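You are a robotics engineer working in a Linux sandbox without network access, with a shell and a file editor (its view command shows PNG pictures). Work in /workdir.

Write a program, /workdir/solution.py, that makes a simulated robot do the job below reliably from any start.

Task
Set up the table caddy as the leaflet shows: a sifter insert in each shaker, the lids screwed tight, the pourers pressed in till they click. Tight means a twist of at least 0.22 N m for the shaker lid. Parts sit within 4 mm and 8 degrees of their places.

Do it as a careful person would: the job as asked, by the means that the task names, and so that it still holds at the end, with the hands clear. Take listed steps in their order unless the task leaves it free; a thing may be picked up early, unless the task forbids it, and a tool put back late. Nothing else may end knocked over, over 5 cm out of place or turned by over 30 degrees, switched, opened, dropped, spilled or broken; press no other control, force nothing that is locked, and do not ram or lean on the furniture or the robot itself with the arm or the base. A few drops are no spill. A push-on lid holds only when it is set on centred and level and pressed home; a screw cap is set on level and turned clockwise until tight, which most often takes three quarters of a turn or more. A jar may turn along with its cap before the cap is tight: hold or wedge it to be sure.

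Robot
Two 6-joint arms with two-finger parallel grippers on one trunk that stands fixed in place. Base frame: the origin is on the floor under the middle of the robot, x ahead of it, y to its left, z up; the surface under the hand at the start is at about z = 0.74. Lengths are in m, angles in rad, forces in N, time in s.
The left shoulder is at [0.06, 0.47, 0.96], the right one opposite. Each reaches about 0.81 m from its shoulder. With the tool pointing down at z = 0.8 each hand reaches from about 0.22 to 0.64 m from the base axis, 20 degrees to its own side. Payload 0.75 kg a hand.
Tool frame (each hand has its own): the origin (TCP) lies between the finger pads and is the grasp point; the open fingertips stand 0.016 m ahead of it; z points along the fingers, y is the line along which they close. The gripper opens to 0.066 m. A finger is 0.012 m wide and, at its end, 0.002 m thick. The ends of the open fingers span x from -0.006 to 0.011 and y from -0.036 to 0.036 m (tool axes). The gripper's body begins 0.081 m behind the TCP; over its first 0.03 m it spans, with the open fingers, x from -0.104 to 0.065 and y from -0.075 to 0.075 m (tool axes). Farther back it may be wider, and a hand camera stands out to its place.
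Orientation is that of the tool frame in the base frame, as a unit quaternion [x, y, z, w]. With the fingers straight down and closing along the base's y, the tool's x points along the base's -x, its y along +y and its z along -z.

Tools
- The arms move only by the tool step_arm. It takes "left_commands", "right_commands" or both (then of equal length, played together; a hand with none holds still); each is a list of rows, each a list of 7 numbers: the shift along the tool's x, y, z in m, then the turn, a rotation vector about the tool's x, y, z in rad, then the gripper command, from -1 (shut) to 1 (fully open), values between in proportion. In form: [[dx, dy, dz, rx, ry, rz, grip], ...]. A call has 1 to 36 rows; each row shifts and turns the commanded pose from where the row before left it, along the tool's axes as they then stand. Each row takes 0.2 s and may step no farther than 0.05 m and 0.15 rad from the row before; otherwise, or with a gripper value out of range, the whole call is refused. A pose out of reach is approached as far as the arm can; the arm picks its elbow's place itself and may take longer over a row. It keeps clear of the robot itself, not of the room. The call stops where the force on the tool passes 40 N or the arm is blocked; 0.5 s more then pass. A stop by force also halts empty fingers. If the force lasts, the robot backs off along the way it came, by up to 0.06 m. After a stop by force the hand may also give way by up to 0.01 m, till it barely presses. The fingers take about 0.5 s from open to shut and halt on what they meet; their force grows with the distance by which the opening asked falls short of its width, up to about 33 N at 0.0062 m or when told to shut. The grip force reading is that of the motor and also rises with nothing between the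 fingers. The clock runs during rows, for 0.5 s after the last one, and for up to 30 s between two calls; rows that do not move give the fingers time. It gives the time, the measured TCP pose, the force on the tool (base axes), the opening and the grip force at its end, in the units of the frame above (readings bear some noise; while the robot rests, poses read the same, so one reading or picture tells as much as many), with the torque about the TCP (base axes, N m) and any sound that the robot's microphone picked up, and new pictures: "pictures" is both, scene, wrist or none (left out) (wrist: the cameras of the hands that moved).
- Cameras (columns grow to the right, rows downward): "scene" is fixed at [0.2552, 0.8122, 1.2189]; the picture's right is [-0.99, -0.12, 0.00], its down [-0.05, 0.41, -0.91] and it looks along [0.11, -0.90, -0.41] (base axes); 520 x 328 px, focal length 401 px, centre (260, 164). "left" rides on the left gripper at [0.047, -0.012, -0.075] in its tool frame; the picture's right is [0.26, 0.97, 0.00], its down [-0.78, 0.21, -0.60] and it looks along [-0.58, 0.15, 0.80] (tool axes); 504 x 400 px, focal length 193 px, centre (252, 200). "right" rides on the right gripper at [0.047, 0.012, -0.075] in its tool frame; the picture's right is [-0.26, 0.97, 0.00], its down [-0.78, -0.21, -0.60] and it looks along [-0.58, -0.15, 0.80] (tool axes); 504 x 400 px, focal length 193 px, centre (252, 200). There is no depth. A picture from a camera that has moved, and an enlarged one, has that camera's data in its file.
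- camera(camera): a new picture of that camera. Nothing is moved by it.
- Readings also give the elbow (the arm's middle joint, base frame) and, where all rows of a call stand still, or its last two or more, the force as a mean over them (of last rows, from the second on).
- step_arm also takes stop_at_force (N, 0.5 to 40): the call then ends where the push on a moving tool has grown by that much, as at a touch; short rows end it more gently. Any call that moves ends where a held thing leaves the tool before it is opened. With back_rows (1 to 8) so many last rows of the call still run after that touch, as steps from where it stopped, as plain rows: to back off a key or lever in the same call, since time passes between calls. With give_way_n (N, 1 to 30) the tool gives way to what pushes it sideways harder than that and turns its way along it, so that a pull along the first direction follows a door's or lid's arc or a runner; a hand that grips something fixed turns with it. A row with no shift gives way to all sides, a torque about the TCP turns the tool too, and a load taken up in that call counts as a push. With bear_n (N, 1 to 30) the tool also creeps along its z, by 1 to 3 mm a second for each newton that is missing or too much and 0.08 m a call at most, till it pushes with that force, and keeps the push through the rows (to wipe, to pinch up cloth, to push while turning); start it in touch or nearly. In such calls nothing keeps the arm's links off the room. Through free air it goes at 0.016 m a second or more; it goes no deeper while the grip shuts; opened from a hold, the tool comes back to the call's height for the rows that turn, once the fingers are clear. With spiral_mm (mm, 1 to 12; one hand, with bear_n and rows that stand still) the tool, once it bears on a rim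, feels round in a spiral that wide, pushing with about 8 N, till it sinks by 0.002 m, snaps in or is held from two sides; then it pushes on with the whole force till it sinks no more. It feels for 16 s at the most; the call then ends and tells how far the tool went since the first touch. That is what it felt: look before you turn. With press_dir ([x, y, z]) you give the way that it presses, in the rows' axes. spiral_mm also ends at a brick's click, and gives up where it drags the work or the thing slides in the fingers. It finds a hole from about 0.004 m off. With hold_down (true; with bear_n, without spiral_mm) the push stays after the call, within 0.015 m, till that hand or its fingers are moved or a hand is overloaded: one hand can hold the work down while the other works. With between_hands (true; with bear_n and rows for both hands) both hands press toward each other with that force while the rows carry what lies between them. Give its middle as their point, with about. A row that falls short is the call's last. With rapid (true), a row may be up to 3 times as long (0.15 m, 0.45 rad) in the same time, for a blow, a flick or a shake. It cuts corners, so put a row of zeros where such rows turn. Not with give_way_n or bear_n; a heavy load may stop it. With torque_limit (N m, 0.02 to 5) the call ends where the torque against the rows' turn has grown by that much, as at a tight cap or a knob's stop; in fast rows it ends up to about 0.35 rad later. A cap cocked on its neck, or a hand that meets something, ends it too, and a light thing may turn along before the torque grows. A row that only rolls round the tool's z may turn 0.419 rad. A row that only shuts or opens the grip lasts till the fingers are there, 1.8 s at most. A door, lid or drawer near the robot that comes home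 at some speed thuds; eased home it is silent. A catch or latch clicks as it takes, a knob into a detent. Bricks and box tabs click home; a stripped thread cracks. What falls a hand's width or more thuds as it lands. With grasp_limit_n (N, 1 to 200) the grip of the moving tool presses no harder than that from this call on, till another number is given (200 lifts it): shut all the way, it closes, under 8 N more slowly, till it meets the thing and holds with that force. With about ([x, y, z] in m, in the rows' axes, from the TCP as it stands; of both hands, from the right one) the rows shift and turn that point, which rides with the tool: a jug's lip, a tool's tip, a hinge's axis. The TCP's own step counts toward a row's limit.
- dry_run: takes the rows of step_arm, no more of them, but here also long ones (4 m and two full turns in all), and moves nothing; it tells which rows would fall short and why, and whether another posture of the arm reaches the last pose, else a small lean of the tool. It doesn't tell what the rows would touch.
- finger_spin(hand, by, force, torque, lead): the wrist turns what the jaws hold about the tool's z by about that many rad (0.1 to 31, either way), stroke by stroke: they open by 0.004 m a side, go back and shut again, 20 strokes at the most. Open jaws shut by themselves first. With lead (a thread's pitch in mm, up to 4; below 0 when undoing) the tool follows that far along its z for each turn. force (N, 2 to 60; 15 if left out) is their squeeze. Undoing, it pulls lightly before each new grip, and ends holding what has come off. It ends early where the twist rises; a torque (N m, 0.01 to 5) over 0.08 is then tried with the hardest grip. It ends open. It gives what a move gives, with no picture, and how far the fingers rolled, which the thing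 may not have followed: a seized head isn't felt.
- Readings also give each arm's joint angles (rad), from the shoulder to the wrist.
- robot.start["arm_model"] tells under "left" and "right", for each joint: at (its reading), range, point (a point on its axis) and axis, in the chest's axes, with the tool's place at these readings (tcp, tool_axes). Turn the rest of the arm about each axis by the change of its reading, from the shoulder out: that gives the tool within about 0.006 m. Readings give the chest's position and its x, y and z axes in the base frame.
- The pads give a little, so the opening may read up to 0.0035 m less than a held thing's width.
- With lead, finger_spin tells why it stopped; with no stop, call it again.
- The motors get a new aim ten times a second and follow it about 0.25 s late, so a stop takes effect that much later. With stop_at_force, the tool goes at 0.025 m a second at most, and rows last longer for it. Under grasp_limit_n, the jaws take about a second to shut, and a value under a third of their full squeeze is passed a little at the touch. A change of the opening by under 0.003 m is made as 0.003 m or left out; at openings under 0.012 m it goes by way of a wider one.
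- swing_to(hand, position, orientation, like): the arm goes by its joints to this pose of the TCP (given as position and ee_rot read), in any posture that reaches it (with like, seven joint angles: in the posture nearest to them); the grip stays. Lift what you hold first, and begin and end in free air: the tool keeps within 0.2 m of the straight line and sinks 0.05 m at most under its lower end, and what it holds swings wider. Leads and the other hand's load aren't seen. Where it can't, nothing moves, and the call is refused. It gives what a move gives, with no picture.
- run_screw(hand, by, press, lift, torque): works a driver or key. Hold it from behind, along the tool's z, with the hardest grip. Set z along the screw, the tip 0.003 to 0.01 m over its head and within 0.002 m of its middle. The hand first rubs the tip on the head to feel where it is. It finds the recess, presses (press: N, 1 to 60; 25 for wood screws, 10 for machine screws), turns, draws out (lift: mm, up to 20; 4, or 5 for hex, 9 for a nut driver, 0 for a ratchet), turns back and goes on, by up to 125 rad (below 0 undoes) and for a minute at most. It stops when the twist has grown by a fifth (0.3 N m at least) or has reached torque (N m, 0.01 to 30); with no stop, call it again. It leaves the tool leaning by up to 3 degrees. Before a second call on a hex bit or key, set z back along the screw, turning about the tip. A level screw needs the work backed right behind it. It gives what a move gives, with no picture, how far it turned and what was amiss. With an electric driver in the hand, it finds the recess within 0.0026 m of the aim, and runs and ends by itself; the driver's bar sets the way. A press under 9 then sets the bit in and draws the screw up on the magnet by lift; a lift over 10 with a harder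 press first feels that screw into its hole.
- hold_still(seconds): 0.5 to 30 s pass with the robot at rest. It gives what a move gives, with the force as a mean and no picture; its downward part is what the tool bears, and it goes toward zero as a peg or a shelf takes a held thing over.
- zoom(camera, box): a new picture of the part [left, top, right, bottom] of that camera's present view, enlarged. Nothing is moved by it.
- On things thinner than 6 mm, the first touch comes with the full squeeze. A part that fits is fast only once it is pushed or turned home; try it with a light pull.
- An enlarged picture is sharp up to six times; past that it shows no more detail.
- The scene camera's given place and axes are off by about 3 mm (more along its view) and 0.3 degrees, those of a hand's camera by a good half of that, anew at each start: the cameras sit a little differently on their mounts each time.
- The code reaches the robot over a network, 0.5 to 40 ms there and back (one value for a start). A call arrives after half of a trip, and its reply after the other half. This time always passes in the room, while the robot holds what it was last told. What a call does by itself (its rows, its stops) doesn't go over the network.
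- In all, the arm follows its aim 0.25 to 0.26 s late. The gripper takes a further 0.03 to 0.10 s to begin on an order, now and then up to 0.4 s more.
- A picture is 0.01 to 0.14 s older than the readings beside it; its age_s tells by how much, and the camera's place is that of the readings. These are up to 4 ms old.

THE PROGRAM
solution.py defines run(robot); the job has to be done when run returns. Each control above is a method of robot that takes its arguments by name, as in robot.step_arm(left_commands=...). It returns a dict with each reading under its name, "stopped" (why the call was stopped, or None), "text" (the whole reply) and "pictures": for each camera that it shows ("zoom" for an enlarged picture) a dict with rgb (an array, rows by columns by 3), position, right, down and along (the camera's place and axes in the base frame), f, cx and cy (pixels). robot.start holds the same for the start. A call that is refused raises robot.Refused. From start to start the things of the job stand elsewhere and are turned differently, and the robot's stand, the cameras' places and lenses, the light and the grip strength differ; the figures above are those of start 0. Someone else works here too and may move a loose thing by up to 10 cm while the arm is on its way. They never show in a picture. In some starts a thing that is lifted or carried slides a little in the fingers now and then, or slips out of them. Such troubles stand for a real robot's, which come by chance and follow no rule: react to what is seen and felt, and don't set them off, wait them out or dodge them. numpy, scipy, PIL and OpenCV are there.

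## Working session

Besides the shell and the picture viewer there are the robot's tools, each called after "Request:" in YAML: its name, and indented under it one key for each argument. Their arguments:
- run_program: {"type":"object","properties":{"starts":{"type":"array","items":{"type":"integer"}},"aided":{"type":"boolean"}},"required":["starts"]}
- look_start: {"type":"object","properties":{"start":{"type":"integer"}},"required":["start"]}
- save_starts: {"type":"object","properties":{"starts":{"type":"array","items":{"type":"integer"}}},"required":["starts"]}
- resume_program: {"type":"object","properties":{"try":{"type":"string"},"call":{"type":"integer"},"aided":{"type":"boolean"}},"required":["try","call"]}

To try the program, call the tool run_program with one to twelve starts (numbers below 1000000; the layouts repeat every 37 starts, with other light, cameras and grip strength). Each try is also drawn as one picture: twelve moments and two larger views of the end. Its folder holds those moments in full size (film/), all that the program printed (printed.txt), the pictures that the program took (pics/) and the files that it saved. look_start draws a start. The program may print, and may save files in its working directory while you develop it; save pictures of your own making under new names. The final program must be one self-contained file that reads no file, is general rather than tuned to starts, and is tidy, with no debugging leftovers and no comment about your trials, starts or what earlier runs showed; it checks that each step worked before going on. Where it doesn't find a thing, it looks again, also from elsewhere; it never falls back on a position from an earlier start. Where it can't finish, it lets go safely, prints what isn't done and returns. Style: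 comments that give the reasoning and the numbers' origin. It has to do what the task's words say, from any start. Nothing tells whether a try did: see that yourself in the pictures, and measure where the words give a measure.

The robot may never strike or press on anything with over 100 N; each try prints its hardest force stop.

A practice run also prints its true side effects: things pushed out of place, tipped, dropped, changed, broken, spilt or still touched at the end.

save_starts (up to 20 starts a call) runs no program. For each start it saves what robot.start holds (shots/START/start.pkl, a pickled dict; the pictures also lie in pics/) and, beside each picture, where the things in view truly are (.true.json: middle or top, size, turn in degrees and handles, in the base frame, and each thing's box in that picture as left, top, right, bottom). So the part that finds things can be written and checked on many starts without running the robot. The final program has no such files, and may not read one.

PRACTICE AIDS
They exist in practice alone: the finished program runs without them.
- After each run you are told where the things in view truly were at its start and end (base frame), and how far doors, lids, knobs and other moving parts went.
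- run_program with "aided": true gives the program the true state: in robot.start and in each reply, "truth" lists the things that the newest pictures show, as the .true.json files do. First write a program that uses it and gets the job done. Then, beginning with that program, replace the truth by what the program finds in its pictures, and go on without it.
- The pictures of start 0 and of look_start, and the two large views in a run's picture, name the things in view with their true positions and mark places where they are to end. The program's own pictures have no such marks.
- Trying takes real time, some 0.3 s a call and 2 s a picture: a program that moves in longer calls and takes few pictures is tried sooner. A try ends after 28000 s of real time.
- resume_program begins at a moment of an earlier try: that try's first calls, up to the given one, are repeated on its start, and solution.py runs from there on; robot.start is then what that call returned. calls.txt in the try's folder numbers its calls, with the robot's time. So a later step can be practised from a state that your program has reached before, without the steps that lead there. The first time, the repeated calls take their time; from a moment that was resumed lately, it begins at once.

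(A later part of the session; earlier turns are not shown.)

```bash
cd /workdir && cat src/70_job.py
```

```text
# ---------------------------------------------------------------- the job
# Where each hand looks from: x, y counted outward, z, then its yaw, lean and the lean's heading.
# All of them are 0.1 m or more above the tallest part, and show each spot from several sides.
SURVEY = [(0.46, 0.30, 1.03, -1.4, 0, 0), (0.44, 0.12, 0.99, -0.7, 0.2, 0.8), (0.33, 0.16, 1.05, 0, 0, 0),
          (0.27, 0.28, 1.0, 0, 0.5, 0), (0.33, 0.45, 1.0, -1.0, 0.5, -1.0), (0.45, 0.46, 1.0, -1.7, 0.4, -1.7),
          (0.55, 0.46, 1.0, -0.9, 0.5, -0.9), (0.52, 0.48, 1.02, 0, 0.3, 0), (0.56, 0.29, 1.0, 0, 0.45, 0),
          (0.48, 0.13, 1.0, 0, 0.4, 0), (0.52, 0.22, 1.0, 0.9, 0.45, 0.9), (0.36, 0.12, 1.0, 1.0, 0.5, 1.0),
          (0.33, 0.05, 0.98, 0.4, 0.4, 0.3), (0.42, 0.10, 0.99, 1.3, 0.25, 1.5), (0.47, 0.08, 0.98, 2.5, 0.45, 0.5),
          (0.63, 0.31, 1.0, 2.8, 0.3, 0.2)]
PARKING = (0.25, 0.48, 1.08)
# N m. Brisk strokes end at SNUG; a slow push then has to reach the 0.22 asked for, with a margin.
SNUG, TIGHT = 0.2, 0.26
THREAD_PITCH, THREAD_LENGTH = 0.003, 0.006  # a lid takes two turns
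TAPS = np.array([0, 1, -1, 2, -2, 0.5, -0.5, 3, -3]) * 0.0012  # the slot is 1.5 mm wider than the card
# Where a part is tried that does not go in. A picture is least sure along its line of sight, x here.
RETRIES = np.array([(0, 0, 0), (1, 0, 0), (-1, 0, 0), (0, 1, 0), (0, -1, 0)]) * 0.003
POURER_PLAY = 0.004  # a loose pourer stands this far above its place


class Mishap(Exception):
    """Something was not as planned. What has been learnt is in the world, to plan anew from."""


class Job:
    def __init__(self, robot):
        self.arms = [Arm(robot, name) for name in ("left", "right")]
        self.world, self.surveys, self.looked_again = None, 0, False
        self.lost = self.trouble = None  # a part to search for, and what last went wrong

    # -------- moving through free air

    def move(self, arm, goal):
        arm.fix_aim()
        self.feel_hold(arm)
        way = [(goal, 1.0)]
        if self.world:
            body = hand_points(max(arm.opening, arm.gap))
            if arm.load:
                body = np.vstack([body, apply(inv(arm.hold), arm.load.kind.body)])
            way = route(arm, self.world.heights(arm.load), arm.goal, goal, body)
        note("way", len(way), [s for _, s in way])  #D
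        for T, speed in way:
            arm.travel(T, speed)
            self.feel_hold(arm)

    def feel_hold(self, arm):
        """A bottle that slides down between the pads is caught by its neck, and then hangs lower."""
        kind = arm.load and arm.load.kind
        if kind in BOTTLES and not grips(kind, arm.width, arm.gap):
            z, neck = NECKS[kind]
            if grips(None, neck, arm.gap):
                arm.hold = shifted(arm.hold, UP * (z - apply(arm.hold, UP * PAD)[2]))
            arm.width = arm.gap + 0.001
            raise Mishap(f"the {kind.name} has slid in the fingers")

    def park(self, arm):
        T = side_pose(arm, *PARKING)
        if norm(between(arm.goal, T)) > 0.05:
            self.move(arm, T)

    def go(self, arm, goal):
        self.park(next(other for other in self.arms if other is not arm))
        self.move(arm, goal)

    # -------- finding things

    def wide_look(self, arm, T):
        """The whole picture, and its upper quarters enlarged: the fingers fill the lower ones."""
        arm.opening = FULL_GAP
        self.go(arm, T)
        arm.rest()
        return [arm.look(), arm.look((0, 0, 0.5, 0.5)), arm.look((0.5, 0, 1, 0.5))]

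    def survey(self):
        """The board lies to the right of the robot's middle, so the outer poses are shifted that way.
        Each new survey turns the hands a little, to see what the last one could not."""
        turn, views = (0, -0.35, 0.35)[self.surveys % 3], []
        self.surveys += 1
        for arm, (x, y, z, yaw, *lean) in itertools.product(self.arms, SURVEY):
            T = side_pose(arm, x, y + 0.03 * arm.side * (y > 0.2), z, yaw + turn, *lean)
            if not turn or np.isfinite(strain(arm, T)):
                views += self.wide_look(arm, T)
        return views

    def look_round(self, target, radius, **wishes):
        """Three close views of a place."""
        views = []
        for arm, T in viewpoints(self.arms, self.world.heights(), target, 3, 0.17 + 0.5 * radius, **wishes):
            arm.opening = FULL_GAP
            self.go(arm, T)
            arm.rest()
            views.append(arm.look_at(target, radius))
        if not views:
            raise Mishap("no hand gets to see the place")
        return views

    def get_to_know(self):
        for arm in self.arms:
            arm.errors = np.zeros_like(arm.errors)
        views = self.survey()
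        found = calibrate(views[::3], self.arms)
        if found is None:
            raise Mishap("the caddy is not to be seen")
        for view in views:
            view.T = view.true_pose()
        world = World(found[1], found[0])
        world.tray, world.leaflet = find_tray(views[::3], world), find_leaflet(views[::3], world)
        if world.tray is None:
            raise Mishap("the tray is not to be seen")
        self.world = world
        self.complete(views)

    def look_closer(self, sightings):
        """Looks at places from three sides, while their parts are lacking. Returns the views."""
        views = []
        for match, kind, middle in sightings:
            if kind in self.world.lacking:
                note("faint", kind.name, match, middle)  #D
                closer = self.look_round(middle, 0.08)
                find_parts(closer, self.world, middle, 0.035)
                views += closer
        return views

    def complete(self, views):
        """Finds the parts that are lacking in a survey."""
        world = self.world
        known, world.doubts = list(world.parts), []
        views = views + self.look_closer(find_parts(views, world)[:6])
        find_parts(views, world, share=0.8)  # the likeliest place will do now; the hand looks before it grips
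        world.holders += [(p.kind, p.pose) for p in world.of(*HOLDERS)
                          if p not in known and p.pose[2, 2] > 0.99 and past_edge(world.tray, TRAY_SIZE, p.middle) < 0]
        note("found", len(world.parts), [k.name for k in world.lacking])  #D

    def search(self, part):
        """For a part that does not show where it was. It may be there after all; else it is
        first sought nearby, as it may have fallen, or have been moved by 0.1 m."""
        world, kind = self.world, part.kind
        world.parts.remove(part)
        known, middle = list(world.parts), np.r_[part.middle[:2], BOARD_Z + 0.02]
        world.doubts = [level(ring(0.14) + middle[:2], BOARD_Z + kind.height)]
        views = [view for arm, T in viewpoints(self.arms, world.heights(), middle + UP * kind.height, 4)
                 for view in self.wide_look(arm, T)]
        world.doubts = []
        match, T = locate_part(world, part, nearest_views(views, part.middle))
        note("still", kind.name, match)  #D
        if match > 0.9 * kind.sure and not part.trusted:
            part.pose, part.trusted = T, True
            world.parts.append(part)
            return
        # Some places show in one view only, so that even a good match may lie at the wrong depth.
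        self.look_closer([f for f in find_parts(views, world, middle, 0.16, np.inf) if f[1] is kind][:3])
        if kind in world.lacking:
            self.complete(self.survey())
        for found in world.of(kind):
            if found not in known:
                note("REFOUND", found.kind.name, found.middle, found.middle - part.middle, found.pose[2, 2])  #D
                if norm(found.middle - part.middle) < 0.01:
                    found.trusted, found.failed = True, part.failed

    # -------- close looks

    def close_look(self, arm, part):
        arm.rest()
        return [arm.look_at(part.middle, part.kind.radius + 0.012)]

    def close_looks(self, arm, part):
        """The card stands edge-on to the hand that grips it, so it is also seen from either side."""
        here, views = arm.goal, []
        if part.kind is CARD:
            poses = here @ pose([[0, 0.08, 0], [0, -0.08, 0]])
            for T in poses[np.isfinite(effort(arm, self.world.heights(), poses, arm.opening))]:
                self.move(arm, T)
                views += self.close_look(arm, part)
            self.move(arm, here)
        return views + self.close_look(arm, part)

    def confirm(self, part, views, far=0.0075):
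        """Measures a part anew from close by."""
        before = part.pose
        if part.kind is POURER and before[2, 2] > 0.99:  # it may point another way altogether
            turn = spout_turn(self.world, part, views, 2)[1]
            part.pose = before @ pose(R=rot_z(turn * (abs(turn) > 0.3)))
        match, T = locate_part(self.world, part, views, 0.0025 if part.seat else far)
        note("confirm", part.kind.name, match, between(part.pose, T) * DEG)  #D
        if match > 0.6 * part.kind.sure:
            self.world.holders = [(kind, T if H is before else H) for kind, H in self.world.holders]
            part.pose = T
        elif not part.trusted:
            self.lost = part
            raise Mishap(f"the {part.kind.name} has moved")

    def check_hold(self, arm):
        """Measures how the part lies in the fingers. Returns whether it has slid or pivoted."""
        part, before = arm.load, arm.hold
        arm.rest()
        if arm.gap < NO_GAP:
            raise Mishap(f"the {part.kind.name} has slipped out")
        view = arm.look_at(apply(arm.load_pose, part.kind.middle), part.kind.radius + 0.012)
        match, hold = locate_held(arm, view)
        note("held", match, between(inv(arm.hold), inv(hold)) * DEG, arm.gap)  #D
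        if match > 0.7 * part.kind.sure:
            arm.hold = hold
        part.pose = arm.load_pose
        change = between(before, arm.hold)
        return norm(change[:3]) > 0.005 or norm(change[3:]) > 0.12

    def sight(self, arm, T):
        """Measures the caddy anew. Returns a pose that rides on it, as it lies for this arm."""
        world, local = self.world, inv(self.world.caddy) @ T
        arm.rest()
        views = [arm.look()]
        match, caddy = locate_caddy(world, views, T[:3, 3])
        note("caddy", match, between(T, caddy @ local) * DEG)  #D
        if match < 0.4:
            match, caddy = max((match + 0.1, caddy), find_caddy(world, views, T[:3, 3]), key=lambda f: f[0])
            note("caddy wide", match, between(T, caddy @ local) * DEG)  #D
        if match < 0.35:
            return T
        world.move_caddy(caddy)
        if norm((caddy @ local - T)[:3, 3]) > 0.02:
            raise Mishap("the caddy has moved")
        return caddy @ local

    def inspect(self, arm, part, doubtful=False):
        """Checks that a part sits in its place, to the task's 4 mm and 8 degrees. One picture may be
        off by as much, so a doubt is settled from three more sides. Returns its pose if it sits badly."""
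        seen = copy.copy(part)
        seen.pose = self.sight(arm, part.pose)
        match, error = seating_error(self.world, seen, self.close_looks(arm, part))
        note("SEATED", part.kind.name, part.seat.name, match, error * DEG)  #D
        if doubtful or match < 0.8 * part.kind.sure or norm(error[:3]) > 0.005 or norm(error[3:]) > 0.12:
            match, error = seating_error(self.world, part, self.look_round(part.middle, part.kind.radius + 0.02))
            note("AGAIN", match, error * DEG)  #D
            if match < 0.5 * part.kind.sure:
                self.lost = part
                raise Mishap(f"the {part.kind.name} is not in its place")
            if norm(error[:3]) > 0.004 or norm(error[3:]) > 0.14:
                return nudged(pose(part.middle), error) @ pose(-part.middle) @ part.pose
        return None

    # -------- taking and putting

    def reach(self, arm, T, width):
        """The last stretch to a grasp, slowly; then the fingers shut. Returns the miss, in tool axes."""
        arm.engaged, arm.width = True, width
        arm.line(backed(T, 0.012), step=0.008)
        arm.trim()
        for _ in range(2):
            arm.line(T, step=0.005)
            miss = between(np.eye(4), inv(T) @ arm.pose)
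            note("at", miss * DEG)  #D
            if norm(miss[:3]) < 0.0045:
                break
            arm.trim()
            arm.line(backed(T, 0.012), step=0.008)
        else:
            raise Mishap("the hand does not get to its grasp")
        arm.grip(0)
        arm.rest()
        note("grip", arm.gap, width, between(T, arm.pose) * DEG)  #D
        return miss

    def lift(self, arm):
        arm.line(shifted(arm.goal, UP * LIFT), step=0.007)
        arm.engaged = False

    def let_go(self, arm):
        """The hand first stops pushing, so that it does not spring against the part as it opens."""
        arm.load = None
        arm.line(arm.pose)
        arm.grip(max(opening_for(arm.width), arm.opening))
        self.draw_back(arm)

    def draw_back(self, arm):
        T, arm.engaged = arm.goal, False
        arm.line(backed(T, 0.015), step=0.008)
        arm.line(backed(T, STAND_OFF), step=0.02)

    def aim_at(self, leg, views, far):
        """The tool's pose for a grasp, by close looks at the part."""
        part = leg.part
        self.confirm(part, views, far)
        T, heights = part.pose @ leg.taking, self.world.heights(part, *(part.seat.under if part.seat else []))
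        room = effort(leg.arm, heights, T[None], leg.arm.opening, (0, 0.02, 0.045))
        if not np.isfinite(room) or norm(between(leg.arm.goal, T)[3:]) > 0.4:
            part.failed.append(T)
            raise Mishap(f"the {part.kind.name} needs another grasp")
        return T

    def fetch(self, leg):
        arm, part = leg.arm, leg.part
        arm.opening = leg.opening
        self.go(arm, backed(part.pose @ leg.taking, STAND_OFF))
        views = self.close_looks(arm, part)
        arm.line(backed(self.aim_at(leg, views, 0.0075), 0.03), step=0.015)
        arm.engaged, arm.width = True, leg.width
        arm.trim()
        T = self.aim_at(leg, views + self.close_look(arm, part), 0.0025)
        part.failed.append(T)  # until it is known to have worked
        miss = self.reach(arm, T, leg.width)
        if not grips(part.kind, leg.width, arm.gap):
            if arm.gap < NO_GAP or len(part.failed) > 1:
                self.lost = part
            raise Mishap(f"the fingers missed the {part.kind.name}")
        # The pads centre the part and square it; the rest of the hand's miss stays in the hold.
        arm.load, arm.hold, arm.taken_at = part, leg.hold @ nudged(np.eye(4), miss * [1, 0, 1, 0, 1, 0]), T
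        part.seat, part.done, part.finished, part.trusted = None, False, False, False
        part.turned, part.strokes, part.failed = 0.0, 0, []
        self.lift(arm)

    def set_down(self, arm, goal, anyhow=False):
        part = arm.load
        pocket = self.world.on_caddy(goal) and goal[2, 3] < CADDY_Z - 0.01
< truncated lines 314-335 >
...ose(-low) @ part.pose
        self.let_go(arm)
        self.confirm(part, self.close_looks(arm, part))

    def has_room(self, arm, poses, *without):
        heights = self.world.heights(arm.load, *without)
        return np.isfinite(effort(arm, heights, np.array(poses) @ arm.hold, opening_for(arm.width))).all()

    def set_aside(self, arm):
        """Frees a hand: with the part upright, or else tilted as it is held, or else back where it was."""
        part = arm.load
        heights = self.world.heights(part)
        held = arm.load_pose[:3, :3]
        for stance in (None, [R @ held for R in turned(2 * np.pi, 12)]):
            poses = put_downs(self.world, heights, part.kind, stance)
            if stance is None:
                count = round(2 * np.pi / part.kind.period) if part.kind.period else 12
                poses = np.vstack([poses @ pose(R=R) for R in turned(2 * np.pi, count)])
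            cost = effort(arm, heights, poses @ arm.hold, opening_for(arm.width), (0, 0.03, STAND_OFF))
            cost += 5 * norm(poses[:, :3, 3] - part.middle) + shunned(poses @ arm.hold, part.failed)
            if np.isfinite(cost).any():
                return self.set_down(arm, poses[cost.argmin()])
        self.set_down(arm, arm.taken_at @ inv(arm.hold), True)

    def ease_in(self, arm, seat, mouth):
        """Returns the mouth as it was felt if the part has gone in, else None."""
        inside, dip, past, upright = EASING[seat.kind][2:]
        way, deep = np.sign(inside), seat.depth - POURER_PLAY * (seat.kind is POURER)

        def at(share, slide, rise, aside=0.0):
            return shifted(tipped(seat, arm, share, slide, rise, mouth), mouth[:3, 1] * aside) @ arm.hold

        def offset():
            return (arm.load_pose - mouth)[:3, 3]

        def dips(*poses):
            arm.line(*poses, step=0.004)
            note(" dip", between(arm.goal, arm.pose) * DEG, offset() @ mouth[:3, 1] * 1e3)  #D
            return arm.pose[2, 3] - arm.goal[2, 3] < 0.003

        arm.engaged = True
        arm.line(at(1, -inside, 0.006), step=0.006)
        arm.trim()
        if seat.kind is CARD:  # its slot is too narrow to be sure of, so the corner taps for it
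            miss = 0.0
            for aside in TAPS:
                free, felt = dips(at(1, -inside, -dip / 2, aside - miss)), offset() @ mouth[:3, 1]
                if free and dips(at(1, -inside, -dip, aside - miss)):
                    break
                arm.line(at(1, -inside, 0.005, aside - miss), step=0.006)
                miss += (felt - aside) / 2
            else:
                return None
            mouth = shifted(mouth, mouth[:3, 1] * (offset() @ mouth[:3, 1]))
        else:
            dips(at(1, -inside, -dip))
        arm.line(at(1, way * past, -dip), step=0.002)
        arm.line(at(0, way * past * 0.6, -upright), step=0.003)
        note(" up", offset() * 1e3)  #D
        # The wall has shown where the mouth is; the part goes down with a little play from it.
        mouth = shifted(mouth, offset() * [1, 1, 0] - low_side(seat, arm) * way * past * 0.35)
        for depth in sorted({min(deep, 0.011), deep}):  # a part that is caught is not forced
            T = shifted(mouth, -UP * depth)
            arm.line(T @ arm.hold, step=0.004)
            note(" in", offset() * 1e3, arm.reply[arm.name + "_ft_force"])  #D
            if -offset()[2] < depth - 0.0035 and seat.kind is not CARD:  # a turn to and fro frees it
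                arm.line(*(T @ pose(R=rot_z(a)) @ arm.hold for a in (0.06, -0.06, 0)), step=0.004)
                note(" wiggle", offset() * 1e3)  #D
            if -offset()[2] < depth * 0.75 - 0.003:
                return None
        return mouth

    def click_home(self, arm, T):
        """A pourer snaps in at about 14 N. Returns whether it has."""
        for force in (4, 10, 16, 22, 28):
            clicked = arm.clicks
            try:
                arm.press(T, force)
            except Stopped:
                break
            note(" press", force, between(T, arm.pose) * DEG, arm.reply.get("heard"))  #D
            if clicked:
                break
        return arm.clicks > 0

    def put_in(self, arm, seat, goal):
        part, turn = arm.load, inv(seat.pose) @ goal
        for attempt, retry in enumerate(RETRIES):
            hover = tipped(seat, arm, rise=0.022, mouth=seat.mouth @ turn) @ arm.hold
            if attempt:
                self.lift(arm)
                arm.line(hover, step=0.008)
            else:
                self.go(arm, hover)
            arm.trim()
            if self.check_hold(arm) and not self.has_room(arm, [seat.pose @ turn, tipped(seat, arm) @ turn], *seat.under):
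                raise Mishap(f"the {part.kind.name} has slid in the fingers")
            arm.clicks = 0
            mouth = self.sight(arm, seat.mouth @ turn)
            ahead = heading((mouth - arm.pose @ arm.mount)[:2, 3])
            mouth = self.ease_in(arm, seat, shifted(mouth, rot_z(ahead) @ (retry * ([2.5, 0, 0] if part.kind is CARD else 1))))
            if mouth is not None:
                break
        else:
            seat.failed.append(seat.pose @ turn @ arm.hold)
            raise Mishap(f"the {part.kind.name} does not go in")
        # A pourer that only waits here is still turned wrongly, and stays loose.
        part.done = part.kind is not POURER or bool(
            turn[0, 0] > 0.99 and self.click_home(arm, shifted(mouth, -UP * seat.depth) @ arm.hold))
        part.pose, part.seat = shifted(seat.pose @ turn, UP * POURER_PLAY * (not part.done)), seat
        self.let_go(arm)
        astray = None if part.kind is POURER else self.inspect(arm, part)
        if astray is not None:
            part.pose, part.done = astray, False
            raise Mishap(f"the {part.kind.name} sits badly")

    def tighten(self, lid):
        """Stroke by stroke; the square pocket keeps the shaker from turning along."""
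        arm, holds = twist_plan(self.world, self.arms, lid)
        if arm is None:
            raise Mishap("no hand can turn the lid")
        stroke, push = np.arange(1, 2 * len(holds) - 1) * np.pi / 24, np.arange(1, 13) * np.pi / 96
        note("twist", arm.name, stroke[-1], holds[0, 2, 2])  #D

        def sunk(more):
            return min(THREAD_PITCH * (lid.turned + more) / (2 * np.pi), THREAD_LENGTH)

        def at(angle, more=0.0):
            return pose(top[:3, 3] - UP * sunk(more), rot_z(-angle) @ top[:3, :3]) @ holds[0]

        arm.opening = LID_OPENING
        self.go(arm, backed(lid.pose @ holds[0], STAND_OFF))
        top = shifted(self.sight(arm, lid.pose), UP * sunk(0))
        arm.engaged, arm.width = True, GRASPS[LID].width[0]
        arm.line(backed(at(0), 0.02), step=0.015)
        arm.trim()
        arm.line(at(0), step=0.006)
        snug, snugs = False, 0
        while True:
            arm.trim()
            arm.grip(0)
            if not grips(LID, arm.width, arm.gap):
                raise Mishap("the fingers missed the lid")
            held = arm.pose
            stopped = arm.twist([at(a, a) for a in (push if snug else stroke)], TIGHT if snug else SNUG)
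            angle = wrap(heading(at(0)[:, 1]) - heading(arm.pose[:, 1]) - 1) + 1
            drift = norm(((arm.pose - held) @ inv(holds[0]))[:2, 3])
            lid.pose = shifted(lid.pose, UP * (sunk(0) - sunk(angle)))
            lid.turned += angle
            note(" stroke", angle, lid.turned, snug, stopped, arm.gap, drift * 1e3, between(at(angle), arm.pose) * DEG, arm.reply[arm.name + "_torque"][2])  #D
            if drift > 0.012:
                raise Mishap("the lid drags the hand aside")
            arm.grip(LID_OPENING)
            # Weak fingers may slip before the slow push is felt; brisk strokes overshoot, and so do as well.
            snugs += stopped
            if (snug and stopped) or snugs > 3 or lid.turned > 7 * np.pi:
                break
            snug = stopped
            arm.line(*[at(a) for a in np.linspace(angle, 0, int(abs(angle) / 0.125) + 2)])
        self.draw_back(arm)
        note("TIGHT", lid.turned, snugs)  #D
        lid.pose, lid.finished = shifted(lid.pose, UP * (sunk(0) - THREAD_LENGTH)), True
        doubtful = not 3 * np.pi < lid.turned < 6 * np.pi
        astray = self.inspect(arm, lid, doubtful)
        if doubtful and astray is not None:
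            lid.pose, lid.done, lid.finished = astray, False, False
            lid.seat.failed.append(lid.pose @ holds[0])
            raise Mishap("the lid has not taken the thread")

    def point(self, pourer):
        """A pourer rolls by some degrees on its way in, and can still be turned once it has clicked.
        Its spout is measured best from the front or from above."""
        world, place = self.world, pourer.seat.pose
        match, turn = spout_turn(world, pourer, self.look_round(pourer.middle, 0.045, front=pourer.pose[:3, 0]))
        if match < 0.6 * POURER.sure and not pourer.trusted:
            self.lost = pourer
            raise Mishap("the pourer is not in its place")
        pourer.pose = pourer.pose @ pose(R=rot_z(turn))
        miss = wrap(heading(place[:, 0]) - heading(pourer.pose[:, 0]))
        angle = np.clip(miss, -0.6, 0.6)
        arm, run = spout_plan(world, self.arms, pourer, angle)
        note("POINT", pourer.seat.name, match, np.degrees(miss), arm and arm.name)  #D
        # Of the task's 8 degrees, 3 are aimed for; 6 do where it is hard to turn.
        pourer.finished = abs(miss) < (0.105 if arm is None or pourer.strokes > 1 else 0.052)
        if pourer.finished:
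            return
        if arm is None:
            raise Mishap("no hand can turn the pourer")
        pourer.strokes += 1
        arm.opening = opening_for(GRASPS[POURER].width[0])
        self.go(arm, backed(run[0], STAND_OFF))
        run = self.sight(arm, run[0]) @ inv(run[0]) @ run
        self.reach(arm, run[0], GRASPS[POURER].width[0])
        if not grips(POURER, arm.width, arm.gap):
            raise Mishap("the fingers missed the pourer")
        arm.line(*run[1:], step=0.004)
        pourer.pose = pourer.pose @ pose(R=rot_z(angle))
        self.let_go(arm)

    def slide_caddy(self):
        plan = slide_plan(self.world, self.arms)
        if plan is None:
            return
        shift, arm, T, width = plan
        note("SLIDE", arm.name, shift, T[:3, 3])  #D
        arm.opening = opening_for(width)
        self.go(arm, backed(T, STAND_OFF))
        T = self.sight(arm, T)
        self.reach(arm, T, width)
        if not grips(None, width, arm.gap):
            raise Mishap("the fingers missed the caddy's wall")
        hold = inv(self.world.caddy) @ arm.pose
        goal = arm.pose[:3, 3] + shift
        for _ in range(3):  # the soft arm lags behind its aim
            miss = (goal - arm.pose[:3, 3]) * [1, 1, 0]
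            if norm(miss) > 0.003:
                arm.line(shifted(arm.goal, miss), step=0.004)
                self.world.move_caddy(arm.pose @ inv(hold))
                note(" slid", (goal - arm.pose[:3, 3]) * 1e3, arm.reply[arm.name + "_ft_force"])  #D
        self.let_go(arm)
        self.sight(arm, self.world.caddy)

    # -------- the whole

    def recover(self):
        """Frees the hands, and finds what has been lost."""
        for arm in self.arms:
            if arm.load:
                arm.grip(0)
                arm.load.pose = arm.load_pose
                # A bottle that slips while it is lifted stands again, and the fingers close on its neck.
                if arm.gap < NO_GAP or (arm.engaged and not grips(arm.load.kind, arm.width, arm.gap)):
                    self.lost, arm.load = arm.load, None
            if arm.engaged:
                arm.engaged = False
                if arm.load:
                    self.lift(arm)
                else:
                    self.let_go(arm)
            if arm.load:
                self.set_aside(arm)
        if self.lost:
            part, self.lost = self.lost, None
            self.search(part)

    def advance(self, seats):
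        """One move towards finishing these seats. Returns whether there was one."""
        world, seats = self.world, [s for s in seats if len(s.failed) < 4]  # more tries would only do harm
        loose = [s.occupant for s in seats if s.filled and not s.finished]
        if loose:
            (self.tighten if loose[0].kind is LID else self.point)(loose[0])
            return True
        empty = [s for s in seats if not s.filled and (s.below is None or s.below.filled)]
        leg = Planner(world, self.arms).next_leg([(p, s) for s in empty for p in world.of(s.kind) if not p.done])
        if leg is None:
            if empty and not self.looked_again:  # a part may be lacking, or things may stand otherwise than known
                views, self.looked_again = self.survey(), True
                world.parts = [p for p in world.parts if world.on_caddy(p.pose) or p.kind not in [s.kind for s in empty]]
                self.complete(views)
                return True
            return False
        note("LEG", leg.part.kind.name, leg.arm.name, leg.cost, leg.width, apply(leg.hold, UP * PAD)[2], np.arctan2(-leg.hold[2, 0], -leg.hold[2, 2]), leg.part.middle, leg.seat and leg.seat.name, leg.goal[:3, 3])  #D
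        self.fetch(leg)
        if leg.seat:
            self.put_in(leg.arm, leg.seat, leg.goal)
        else:
            self.set_down(leg.arm, leg.goal)
        return True

    def persist(self, times, action, *args):
        """Repeats an action while it has more to do or goes wrong, so many times at most."""
        for _ in range(times):
            try:
                self.recover()
                checkpoint(self)  #D
                if not action(*args):
                    return
            except Exception as trouble:  # a mishap, a stop, or a fit that breaks down on a poor picture
                note("TROUBLE", str(trouble))  #D
                isinstance(trouble, (Mishap, Stopped)) or (note("EXC", traceback.format_exc()), print("EXC", repr(trouble)))  #D
                self.trouble = str(trouble)

    def work(self):
        if self.world is None:
            self.persist(3, self.get_to_know)
        for seats in self.world.steps if self.world else []:
            self.looked_again = False
            if seats[0].kind in (SHAKERS[0], POT) and not all(s.filled for s in seats):
                self.persist(2, self.slide_caddy)
            self.persist(6 * len(seats) + 8, self.advance, seats)
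        for arm in self.arms:
            self.persist(3, self.park, arm)
        if self.world is None:
            print(f"Nothing is done: {self.trouble}.")
            return
        left = [s.name if s.below is None else f"{s.kind.name} of the {s.name}"
                for seats in self.world.steps for s in seats if not s.finished]
        print("Not done: " + ", ".join(left) + "." if left else "The caddy is set up.")


def run(robot):
    Job(robot).work()
```

```bash
cd /workdir && sed -n 310,340p src/70_job.py && cat src/55_kinds.py && cat src/61_watching.py
```

```text
    def set_down(self, arm, goal, anyhow=False):
        part = arm.load
        pocket = self.world.on_caddy(goal) and goal[2, 3] < CADDY_Z - 0.01
        sunk = pocket or part.kind in HOLDERS
        self.go(arm, shifted(goal, UP * (0.025 + 0.02 * sunk)) @ arm.hold)
        arm.trim()
        if not anyhow and self.check_hold(arm) and not self.has_room(arm, [goal]):
            raise Mishap(f"the {part.kind.name} has slid in the fingers")
        if self.world.on_caddy(goal):
            goal = self.sight(arm, goal)
        arm.engaged = True
        arm.line(shifted(goal, UP * (0.008 + 0.018 * sunk)) @ arm.hold, step=0.008)
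        arm.trim()
        try:
            arm.line(shifted(goal, -UP * 0.002) @ arm.hold, step=0.004)
        except Stopped:
            pass  # it has landed early
        note("down", between(goal, arm.load_pose) * DEG)  #D
        if pocket and not anyhow and (arm.load_pose - goal)[2, 3] > 0.008:
            part.failed.append(goal @ arm.hold)
            raise Mishap(f"the {part.kind.name} has landed on a pocket's rim")
        part.pose = shifted(goal, (arm.load_pose - goal)[:3, 3] * [1, 1, 0])
        if 0.75 < goal[2, 2] < 0.9 and not anyhow:  # it rocks back about its lowest point
            low = min(apply(part.pose, part.kind.hull), key=lambda p: p[2])
            part.pose = pose(low, rot(unit(np.cross(goal[:3, 2], UP)) * np.arccos(goal[2, 2]))) @ pose(-low) @ part.pose
        self.let_go(arm)
        self.confirm(part, self.close_looks(arm, part))

    def has_room(self, arm, poses, *without):
        heights = self.world.heights(arm.load, *without)
# ---------------------------------------------------------------- the kinds of parts

def tilted(angle, count):
    """Tipped by an angle towards each of several headings."""
    return [rot_z(a) @ rot_y(angle) for a in np.arange(count) * 2 * np.pi / count]


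def turned(period, count):
    return [rot_z(a) for a in np.arange(count) * period / count]


def sketch(edges, count=48):
    """A few pieces that stand for them all in a first, wide search."""
    edges = [e for e in edges if e[5] != "glass" and (not e[4].any() or e[4][2] == 1)]
    total = np.cumsum([e[6] for e in edges])
    picked = np.unique(np.searchsorted(total, (np.arange(count) + 0.5) / count * total[-1]))
    return [(*edges[k][:6], total[-1] / len(picked)) for k in picked]


class Kind:
    """solids: (outline, from, to) in mm, which together hold the part.
    period: the turn about z after which it is the same again; 0 for a round part.
    key: the paint of its label, if it has one. stances: the ways it may stand or lie.
    sure: a match that only the true part reaches; other places stay under 0.7 of it."""

    def __init__(self, name, edges, solids, period, key, stances, sure, sunk=22):
        self.name, self.period, self.key, self.stances, self.sure = name, period, key, stances, sure
        self.shape, self.sketch = Shape(edges), Shape(sketch(edges))
        # What still shows once it is in its place.
        self.seated = Shape([e for e in edges if e[0][2] > sunk])
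        self.solids = [np.vstack([level(outline, z0), level(outline, z1)]) / 1000 for outline, z0, z1 in solids]
        self.hull = np.vstack(self.solids)
        # Points all over it, a centimetre or two apart.
        self.body = np.vstack([np.linspace(*np.split(s, 2), int(np.ptp(s[:, 2]) / 0.015) + 2).reshape(-1, 3)
                               for s in self.solids])
        self.height = self.hull[:, 2].max()
        self.middle = UP * self.height / 2
        self.radius = norm(self.hull - self.middle).max()

    def shapes(self, T):
        """Its shape and its sketch at such a pose. A standing pourer's plug is hidden in its holder or
        under its collar, and a lying one shows little but the outlines that a sketch leaves out."""
        if self is POURER:
            return 2 * [self.seated if T[2, 2] > 0.9 else self.shape]
        return self.shape, self.sketch


# A bottle is square with cut corners. It stands, lies on a side, or lies on a cut corner.
BODY = np.array([(22.5, 17.5), (17.5, 22.5), (-17.5, 22.5), (-22.5, 17.5)])
BODY = np.vstack([BODY, -BODY])
BOTTLE_STANCES = [turned(np.pi / 2, 6), tilted(np.pi / 2, 24), [R @ rot_z(np.pi / 4) for R in tilted(np.pi / 2, 24)]]


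def shaker(name, label, contents):
    return Kind(name, bottle_edges(label, contents, 34.2, 21.3, 51.5, 65, 78, 19, 16),
                [(BODY, 0, 60), (ring(19, 12), 60, 78)], np.pi / 2, label, BOTTLE_STANCES, 0.4)


def cruet(name, label, contents):
    return Kind(name, bottle_edges(label, contents, 63, 20.6, 79, 106, 122, 12.2, 8.7),
                [(BODY, 0, 90), (ring(19, 12), 90, 100), (ring(12.2, 12), 100, 122)], np.pi / 2, label,
                BOTTLE_STANCES, 0.4)


SHAKERS = [shaker("chilli flakes", "red", "flakes"), shaker("oregano", "green", "oregano"),
           shaker("cheese", "yellow", "cheese"), shaker("salt", "blue", "salt")]
CRUETS = [cruet("olive oil", "green", "olive"), cruet("chilli oil", "red", "red oil"),
          cruet("vinegar", "purple", "vinegar")]
BOTTLES = SHAKERS + CRUETS
# Lids and inserts that have slid off the board lean on its edge.
INSERT = Kind("insert", insert_edges(), [(ring(15, 12), 0, 7.4), (ring(18, 12), 7.4, 13)], 0, None,
              [[np.eye(3)], tilted(0.8, 12)], 0.55, 7)
LID = Kind("lid", lid_edges(), [(ring(23, 12), 0, 20)], 0, None, [[np.eye(3)], tilted(0.53, 12)], 0.65, -1)
POT = Kind("toothpicks", pot_edges(), [(ring(15, 12), 0, 44), (ring(12, 12), 44, 62)], 0, None,
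           [[np.eye(3)], tilted(np.pi / 2, 18), tilted(0.55, 8)], 0.45)
CARD = Kind("card", card_edges(), [(SHEET, 0, 100)], np.pi, None,
            [[R @ rot_x(lean) for R in turned(np.pi, 18) for lean in (0, -0.08, 0.08)]], 0.3)
POURER = Kind("pourer", pourer_edges(), [(ring(8.5, 12), 0, 18), (ring(12.5, 12), 18, 30), (ring(7.5, 8) + (3.5, 0), 30, 64)],
              2 * np.pi, None, [[np.eye(3)], tilted(np.pi / 2, 24)], 0.5, 17)
WANTED = {**dict.fromkeys(BOTTLES, 1), LID: 4, INSERT: 4, POURER: 3, CARD: 1, POT: 1}
# In the hand, a pale wall is seen from close by and mirrors what is round it. The pot's bevel shows best.
HELD = {INSERT: Shape(tube(18, 7.4, 12.2, "mirror", 0.7, (True, False)) + disc(18, 12.6, "white")
                      + skyline(18.1, 12.6, "mirror", 0.7) + tube(15, 0.5, 7.4, "mirror", 0.7, (True, False))),
        POT: Shape(tube(15, 0, 42.5, "mirror", 0.5, (True, False))
                   + wall(level(ring(15), 42.5), level(ring(13.5), 44), "steel", 3.0, (True, False)))}
# A pourer's collar, and its spout from the bend on. The bright cap and the tip's face count most.
COLLAR = Shape([(*e[:6], e[6] * (3 if e[5] == "steel" else 1)) for e in pourer_edges() if 17 < e[0][2] < 31])
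SPOUT = Shape([(*e[:6], e[6] * (1 if e[4].any() else 4)) for e in pourer_edges() if e[0][2] > 48])
CADDY, LEAFLET = Shape(caddy_edges()), Shape(leaflet_edges())
# ---------------------------------------------------------------- close looks at known things

def without_nearer(view, parts, middle=None):
    """A copy of a view less the parts that stand nearer than a place, or less all of them."""
    view = view.copy()
    limit = np.inf if middle is None else norm(middle - view.eye) - 1e-4
    hide([view], [s for p in parts if norm(p.middle - view.eye) < limit for s in p.solids])
    return view


def evidence(members, moves, straddle):
    """Shape.evidence for each move, summed over the members (shape, pose, view)."""
    return np.hstack([sum(np.array(shape.evidence(view, np.float32(some @ T), straddle)) for shape, T, view in members)
                      for some in np.array_split(moves, len(moves) // 600 + 1)])


def agreement(members, moves, straddle):
    """From 0 to 1 for each move: how well the members show after it."""
    good, seen = evidence(members, moves, straddle)
    return good / (seen + 0.02)


def locate(members, middle, search, sigma):
    """Tries a grid of shifts and turns as wide as `search`, then fits. Returns the match and the move."""
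    twists = grid(*(span(far, step) for far, step in zip(search, [0.0025] * 3 + [0.05] * 3)))
    moves = pose(middle + twists[:, :3], Rotation.from_rotvec(twists[:, 3:]).as_matrix()) @ pose(-middle)
    scores = agreement(members, moves, 0.003) / (1 + 0.025 * norm(twists / sigma) ** 2)
    move = fit_edges(members, middle, sigma, x=twists[scores.argmax()])
    return agreement(members, move[None], 0.002)[0], move


def locate_part(world, part, views, far=0.0075):
    """A part that rests on something, within `far` of where it is thought to be. Returns the match and its pose."""
    if not views:
        return 0.0, part.pose
    views = [without_nearer(v, world.parts, part.middle) for v in views]
    turns, tilt = bool(part.kind.period) or part.pose[2, 2] < 0.99, tilt_play(part.kind, part.pose)
    match, move = locate([(part.shape, part.pose, v) for v in views], part.middle,
                         [far, far, 0, *tilt * (part.kind is CARD), 0.15 * turns],
                         [0.004, 0.004, 0.0005 if part.kind is CARD else 0.001, *tilt, 0.08 if turns else FIXED])
    return match, move @ part.pose


def locate_held(arm, view):
    """The pads fix a part across the fingers, but it may slide and pivot between them. That is rare,
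    and edges behind it can mislead, so the farther it would have gone, the better it has to match.
    Returns the match and the tool's pose in the part's frame."""
    kind, T = arm.load.kind, inv(arm.hold)
    shape = HELD.get(kind, kind.shape)
    if kind is POURER:  # its rubber gives
        shape = shape.squeezed(T[1, :3], min(arm.gap / arm.width, 0.97))
    pads = pose(UP * PAD, rot_y(np.arctan2(T[0, 2], T[2, 2])))  # with z along the part
    view, T = view.copy(), inv(pads) @ T
    view.T = inv(arm.pose @ pads) @ view.T
    # A bottle is heavy enough to swing far, and may spin if held by its round neck. A pourer's holder may tip it.
    pivot, spin = (0.9, np.pi / 4 * (arm.width < 0.04)) if kind in BOTTLES else (0.6 if kind is POURER else 0.15, 0)
    twists = grid(span(0.01, 0.002), [0], np.arange(-10, 7) * 0.002, [0], span(pivot, 0.05), span(spin, 0.16))
    if kind is CARD:  # seen edge-on, a millimetre across it would pass for a centimetre along it
        twists = np.zeros((1, 6))
    moves = pose(twists[:, :3], rot_y(twists[:, 4]) @ rot_z(twists[:, 5]))
    unusual = np.log1p(norm(twists / [0.0025, 1, 0.0025, 1, 0.05, 0.08]) ** 2)
    good, seen = evidence([(shape, T, view)], moves, 0.002)
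    match = good / (np.maximum(seen, seen[unusual.argmin()]) + 0.02)  # showing less is no merit
    usual = match[unusual < 1.4].max()
    plain = match > (max(0.52, 1.6 * usual) if kind in BOTTLES else max(0.45, 2 * usual))
    k = np.where(plain | (unusual < 2.5), match - 0.05 * unusual, -1).argmax()
    slid = unusual[k] > 1.4
    T = moves[k] @ T if slid else T
    T = fit_edges([(shape, T, view)], np.zeros(3),
                  [0.0015, 0.001, 0.0015, 0.012, 0.04 if slid else 0.015, 0.05 if kind is POURER or spin * slid else 0.012]) @ T
    return agreement([(shape, T, view)], np.eye(4)[None], 0.002)[0], inv(pads @ T)


def locate_caddy(world, views, middle):
    """The caddy with all that sits in it. Returns the match and its pose as these views have it;
    its height and tilt take up what error the arm still has in this posture."""
    members = [(CADDY, world.caddy, without_nearer(v, world.parts)) for v in views]
    members += [(p.shape, p.pose, without_nearer(v, world.parts, p.middle)) for v in views for p in world.parts if p.done]
    match, move = locate(members, middle, [0.005, 0.005, 0, 0, 0, 0.05], [0.004, 0.004, 0.0012, 0.006, 0.006, 0.03])
    return match, move @ world.caddy


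def find_caddy(world, views, middle):
    """For a caddy that may have slid by 0.1 m and turned. Returns the match and its pose.
    A shift by one pocket looks much alike, so the best few places are compared with its parts in it."""
    last = world.caddy
    tries = grid(span(0.11, 0.005), span(0.11, 0.005), span(0.4, 0.05))
    poses = pose(last[:3, 3] + tries * [1, 1, 0], rot_z(tries[:, 2] + heading(last[:, 0])))
    scores, found = CADDY.match(views, poses, 0.005), []
    for _ in range(3):
        k = scores.argmax()
        model = copy.copy(world)
        model.parts = [copy.copy(p) for p in world.parts]
        model.move_caddy(poses[k])
        found.append(locate_caddy(model, views, middle))
        scores[norm(tries - tries[k]) < 0.06] = 0
    return max(found, key=lambda f: f[0])


def seating_error(world, part, views):
    """The match of a part in its seat, and the twist from where it belongs to where it is."""
    members = [(part.shape, part.pose, without_nearer(v, world.parts, part.middle)) for v in views]
    match, move = locate(members, part.middle, [0, 0, 0.005, 0, 0, 0], [0.002, 0.002, 0.004, 0.08, 0.08, 0.08 if part.kind.period else FIXED])
    return match, between(pose(part.middle), move @ pose(part.middle))


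def spout_turn(world, pourer, views, margin=1.0):
    """The match of a standing pourer, and how far it is turned from where it is thought to be.
    A millimetre at its tip makes 7 degrees, and two views differ by as much in place; so the collar
    is placed in each view by itself, before they all vote on the spout. A wide turn has to show
    better than a small one by this factor."""
    def placed(view):
        shifts = grid(span(0.006, 0.001), span(0.006, 0.001)) @ view.T[:3, :2].T
        scores = agreement([(COLLAR, pourer.pose, view)], pose(shifts), 0.001) / (1 + 0.025 * norm(shifts / 0.004) ** 2)
        return COLLAR.fit([view], shifted(pourer.pose, shifts[scores.argmax()]), [0.002] * 3 + [FIXED] * 3, (0.001, 0.001))

    views, turns = [without_nearer(v, world.parts, pourer.middle) for v in views], span(np.pi, 0.03)
    poses = [placed(v) @ pose(R=rot_z(turns)) for v in views]
    good, seen = sum(np.array(SPOUT.evidence(v, np.float32(T), 0.0007)) for v, T in zip(views, poses))
    k = (good / (seen + 0.02) * np.where(abs(turns) < 0.15, margin, 1)).argmax()
    fits = [POURER.seated.fit([v], T[k], [0.001] * 3 + [FIXED, FIXED, 0.1], (0.001, 0.001)) for v, T in zip(views, poses)]
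    match, more = np.median([(agreement([(POURER.seated, fit, v)], np.eye(4)[None], 0.002)[0], between(T[k], fit)[5])
                             for v, T, fit in zip(views, poses, fits)], 0)
    note("votes", np.degrees(turns[k]), np.degrees([turns[k] + between(T[k], f)[5] for T, f in zip(poses, fits)]), (good / (seen + 0.02))[k])  #D
    return match, turns[k] + more
```

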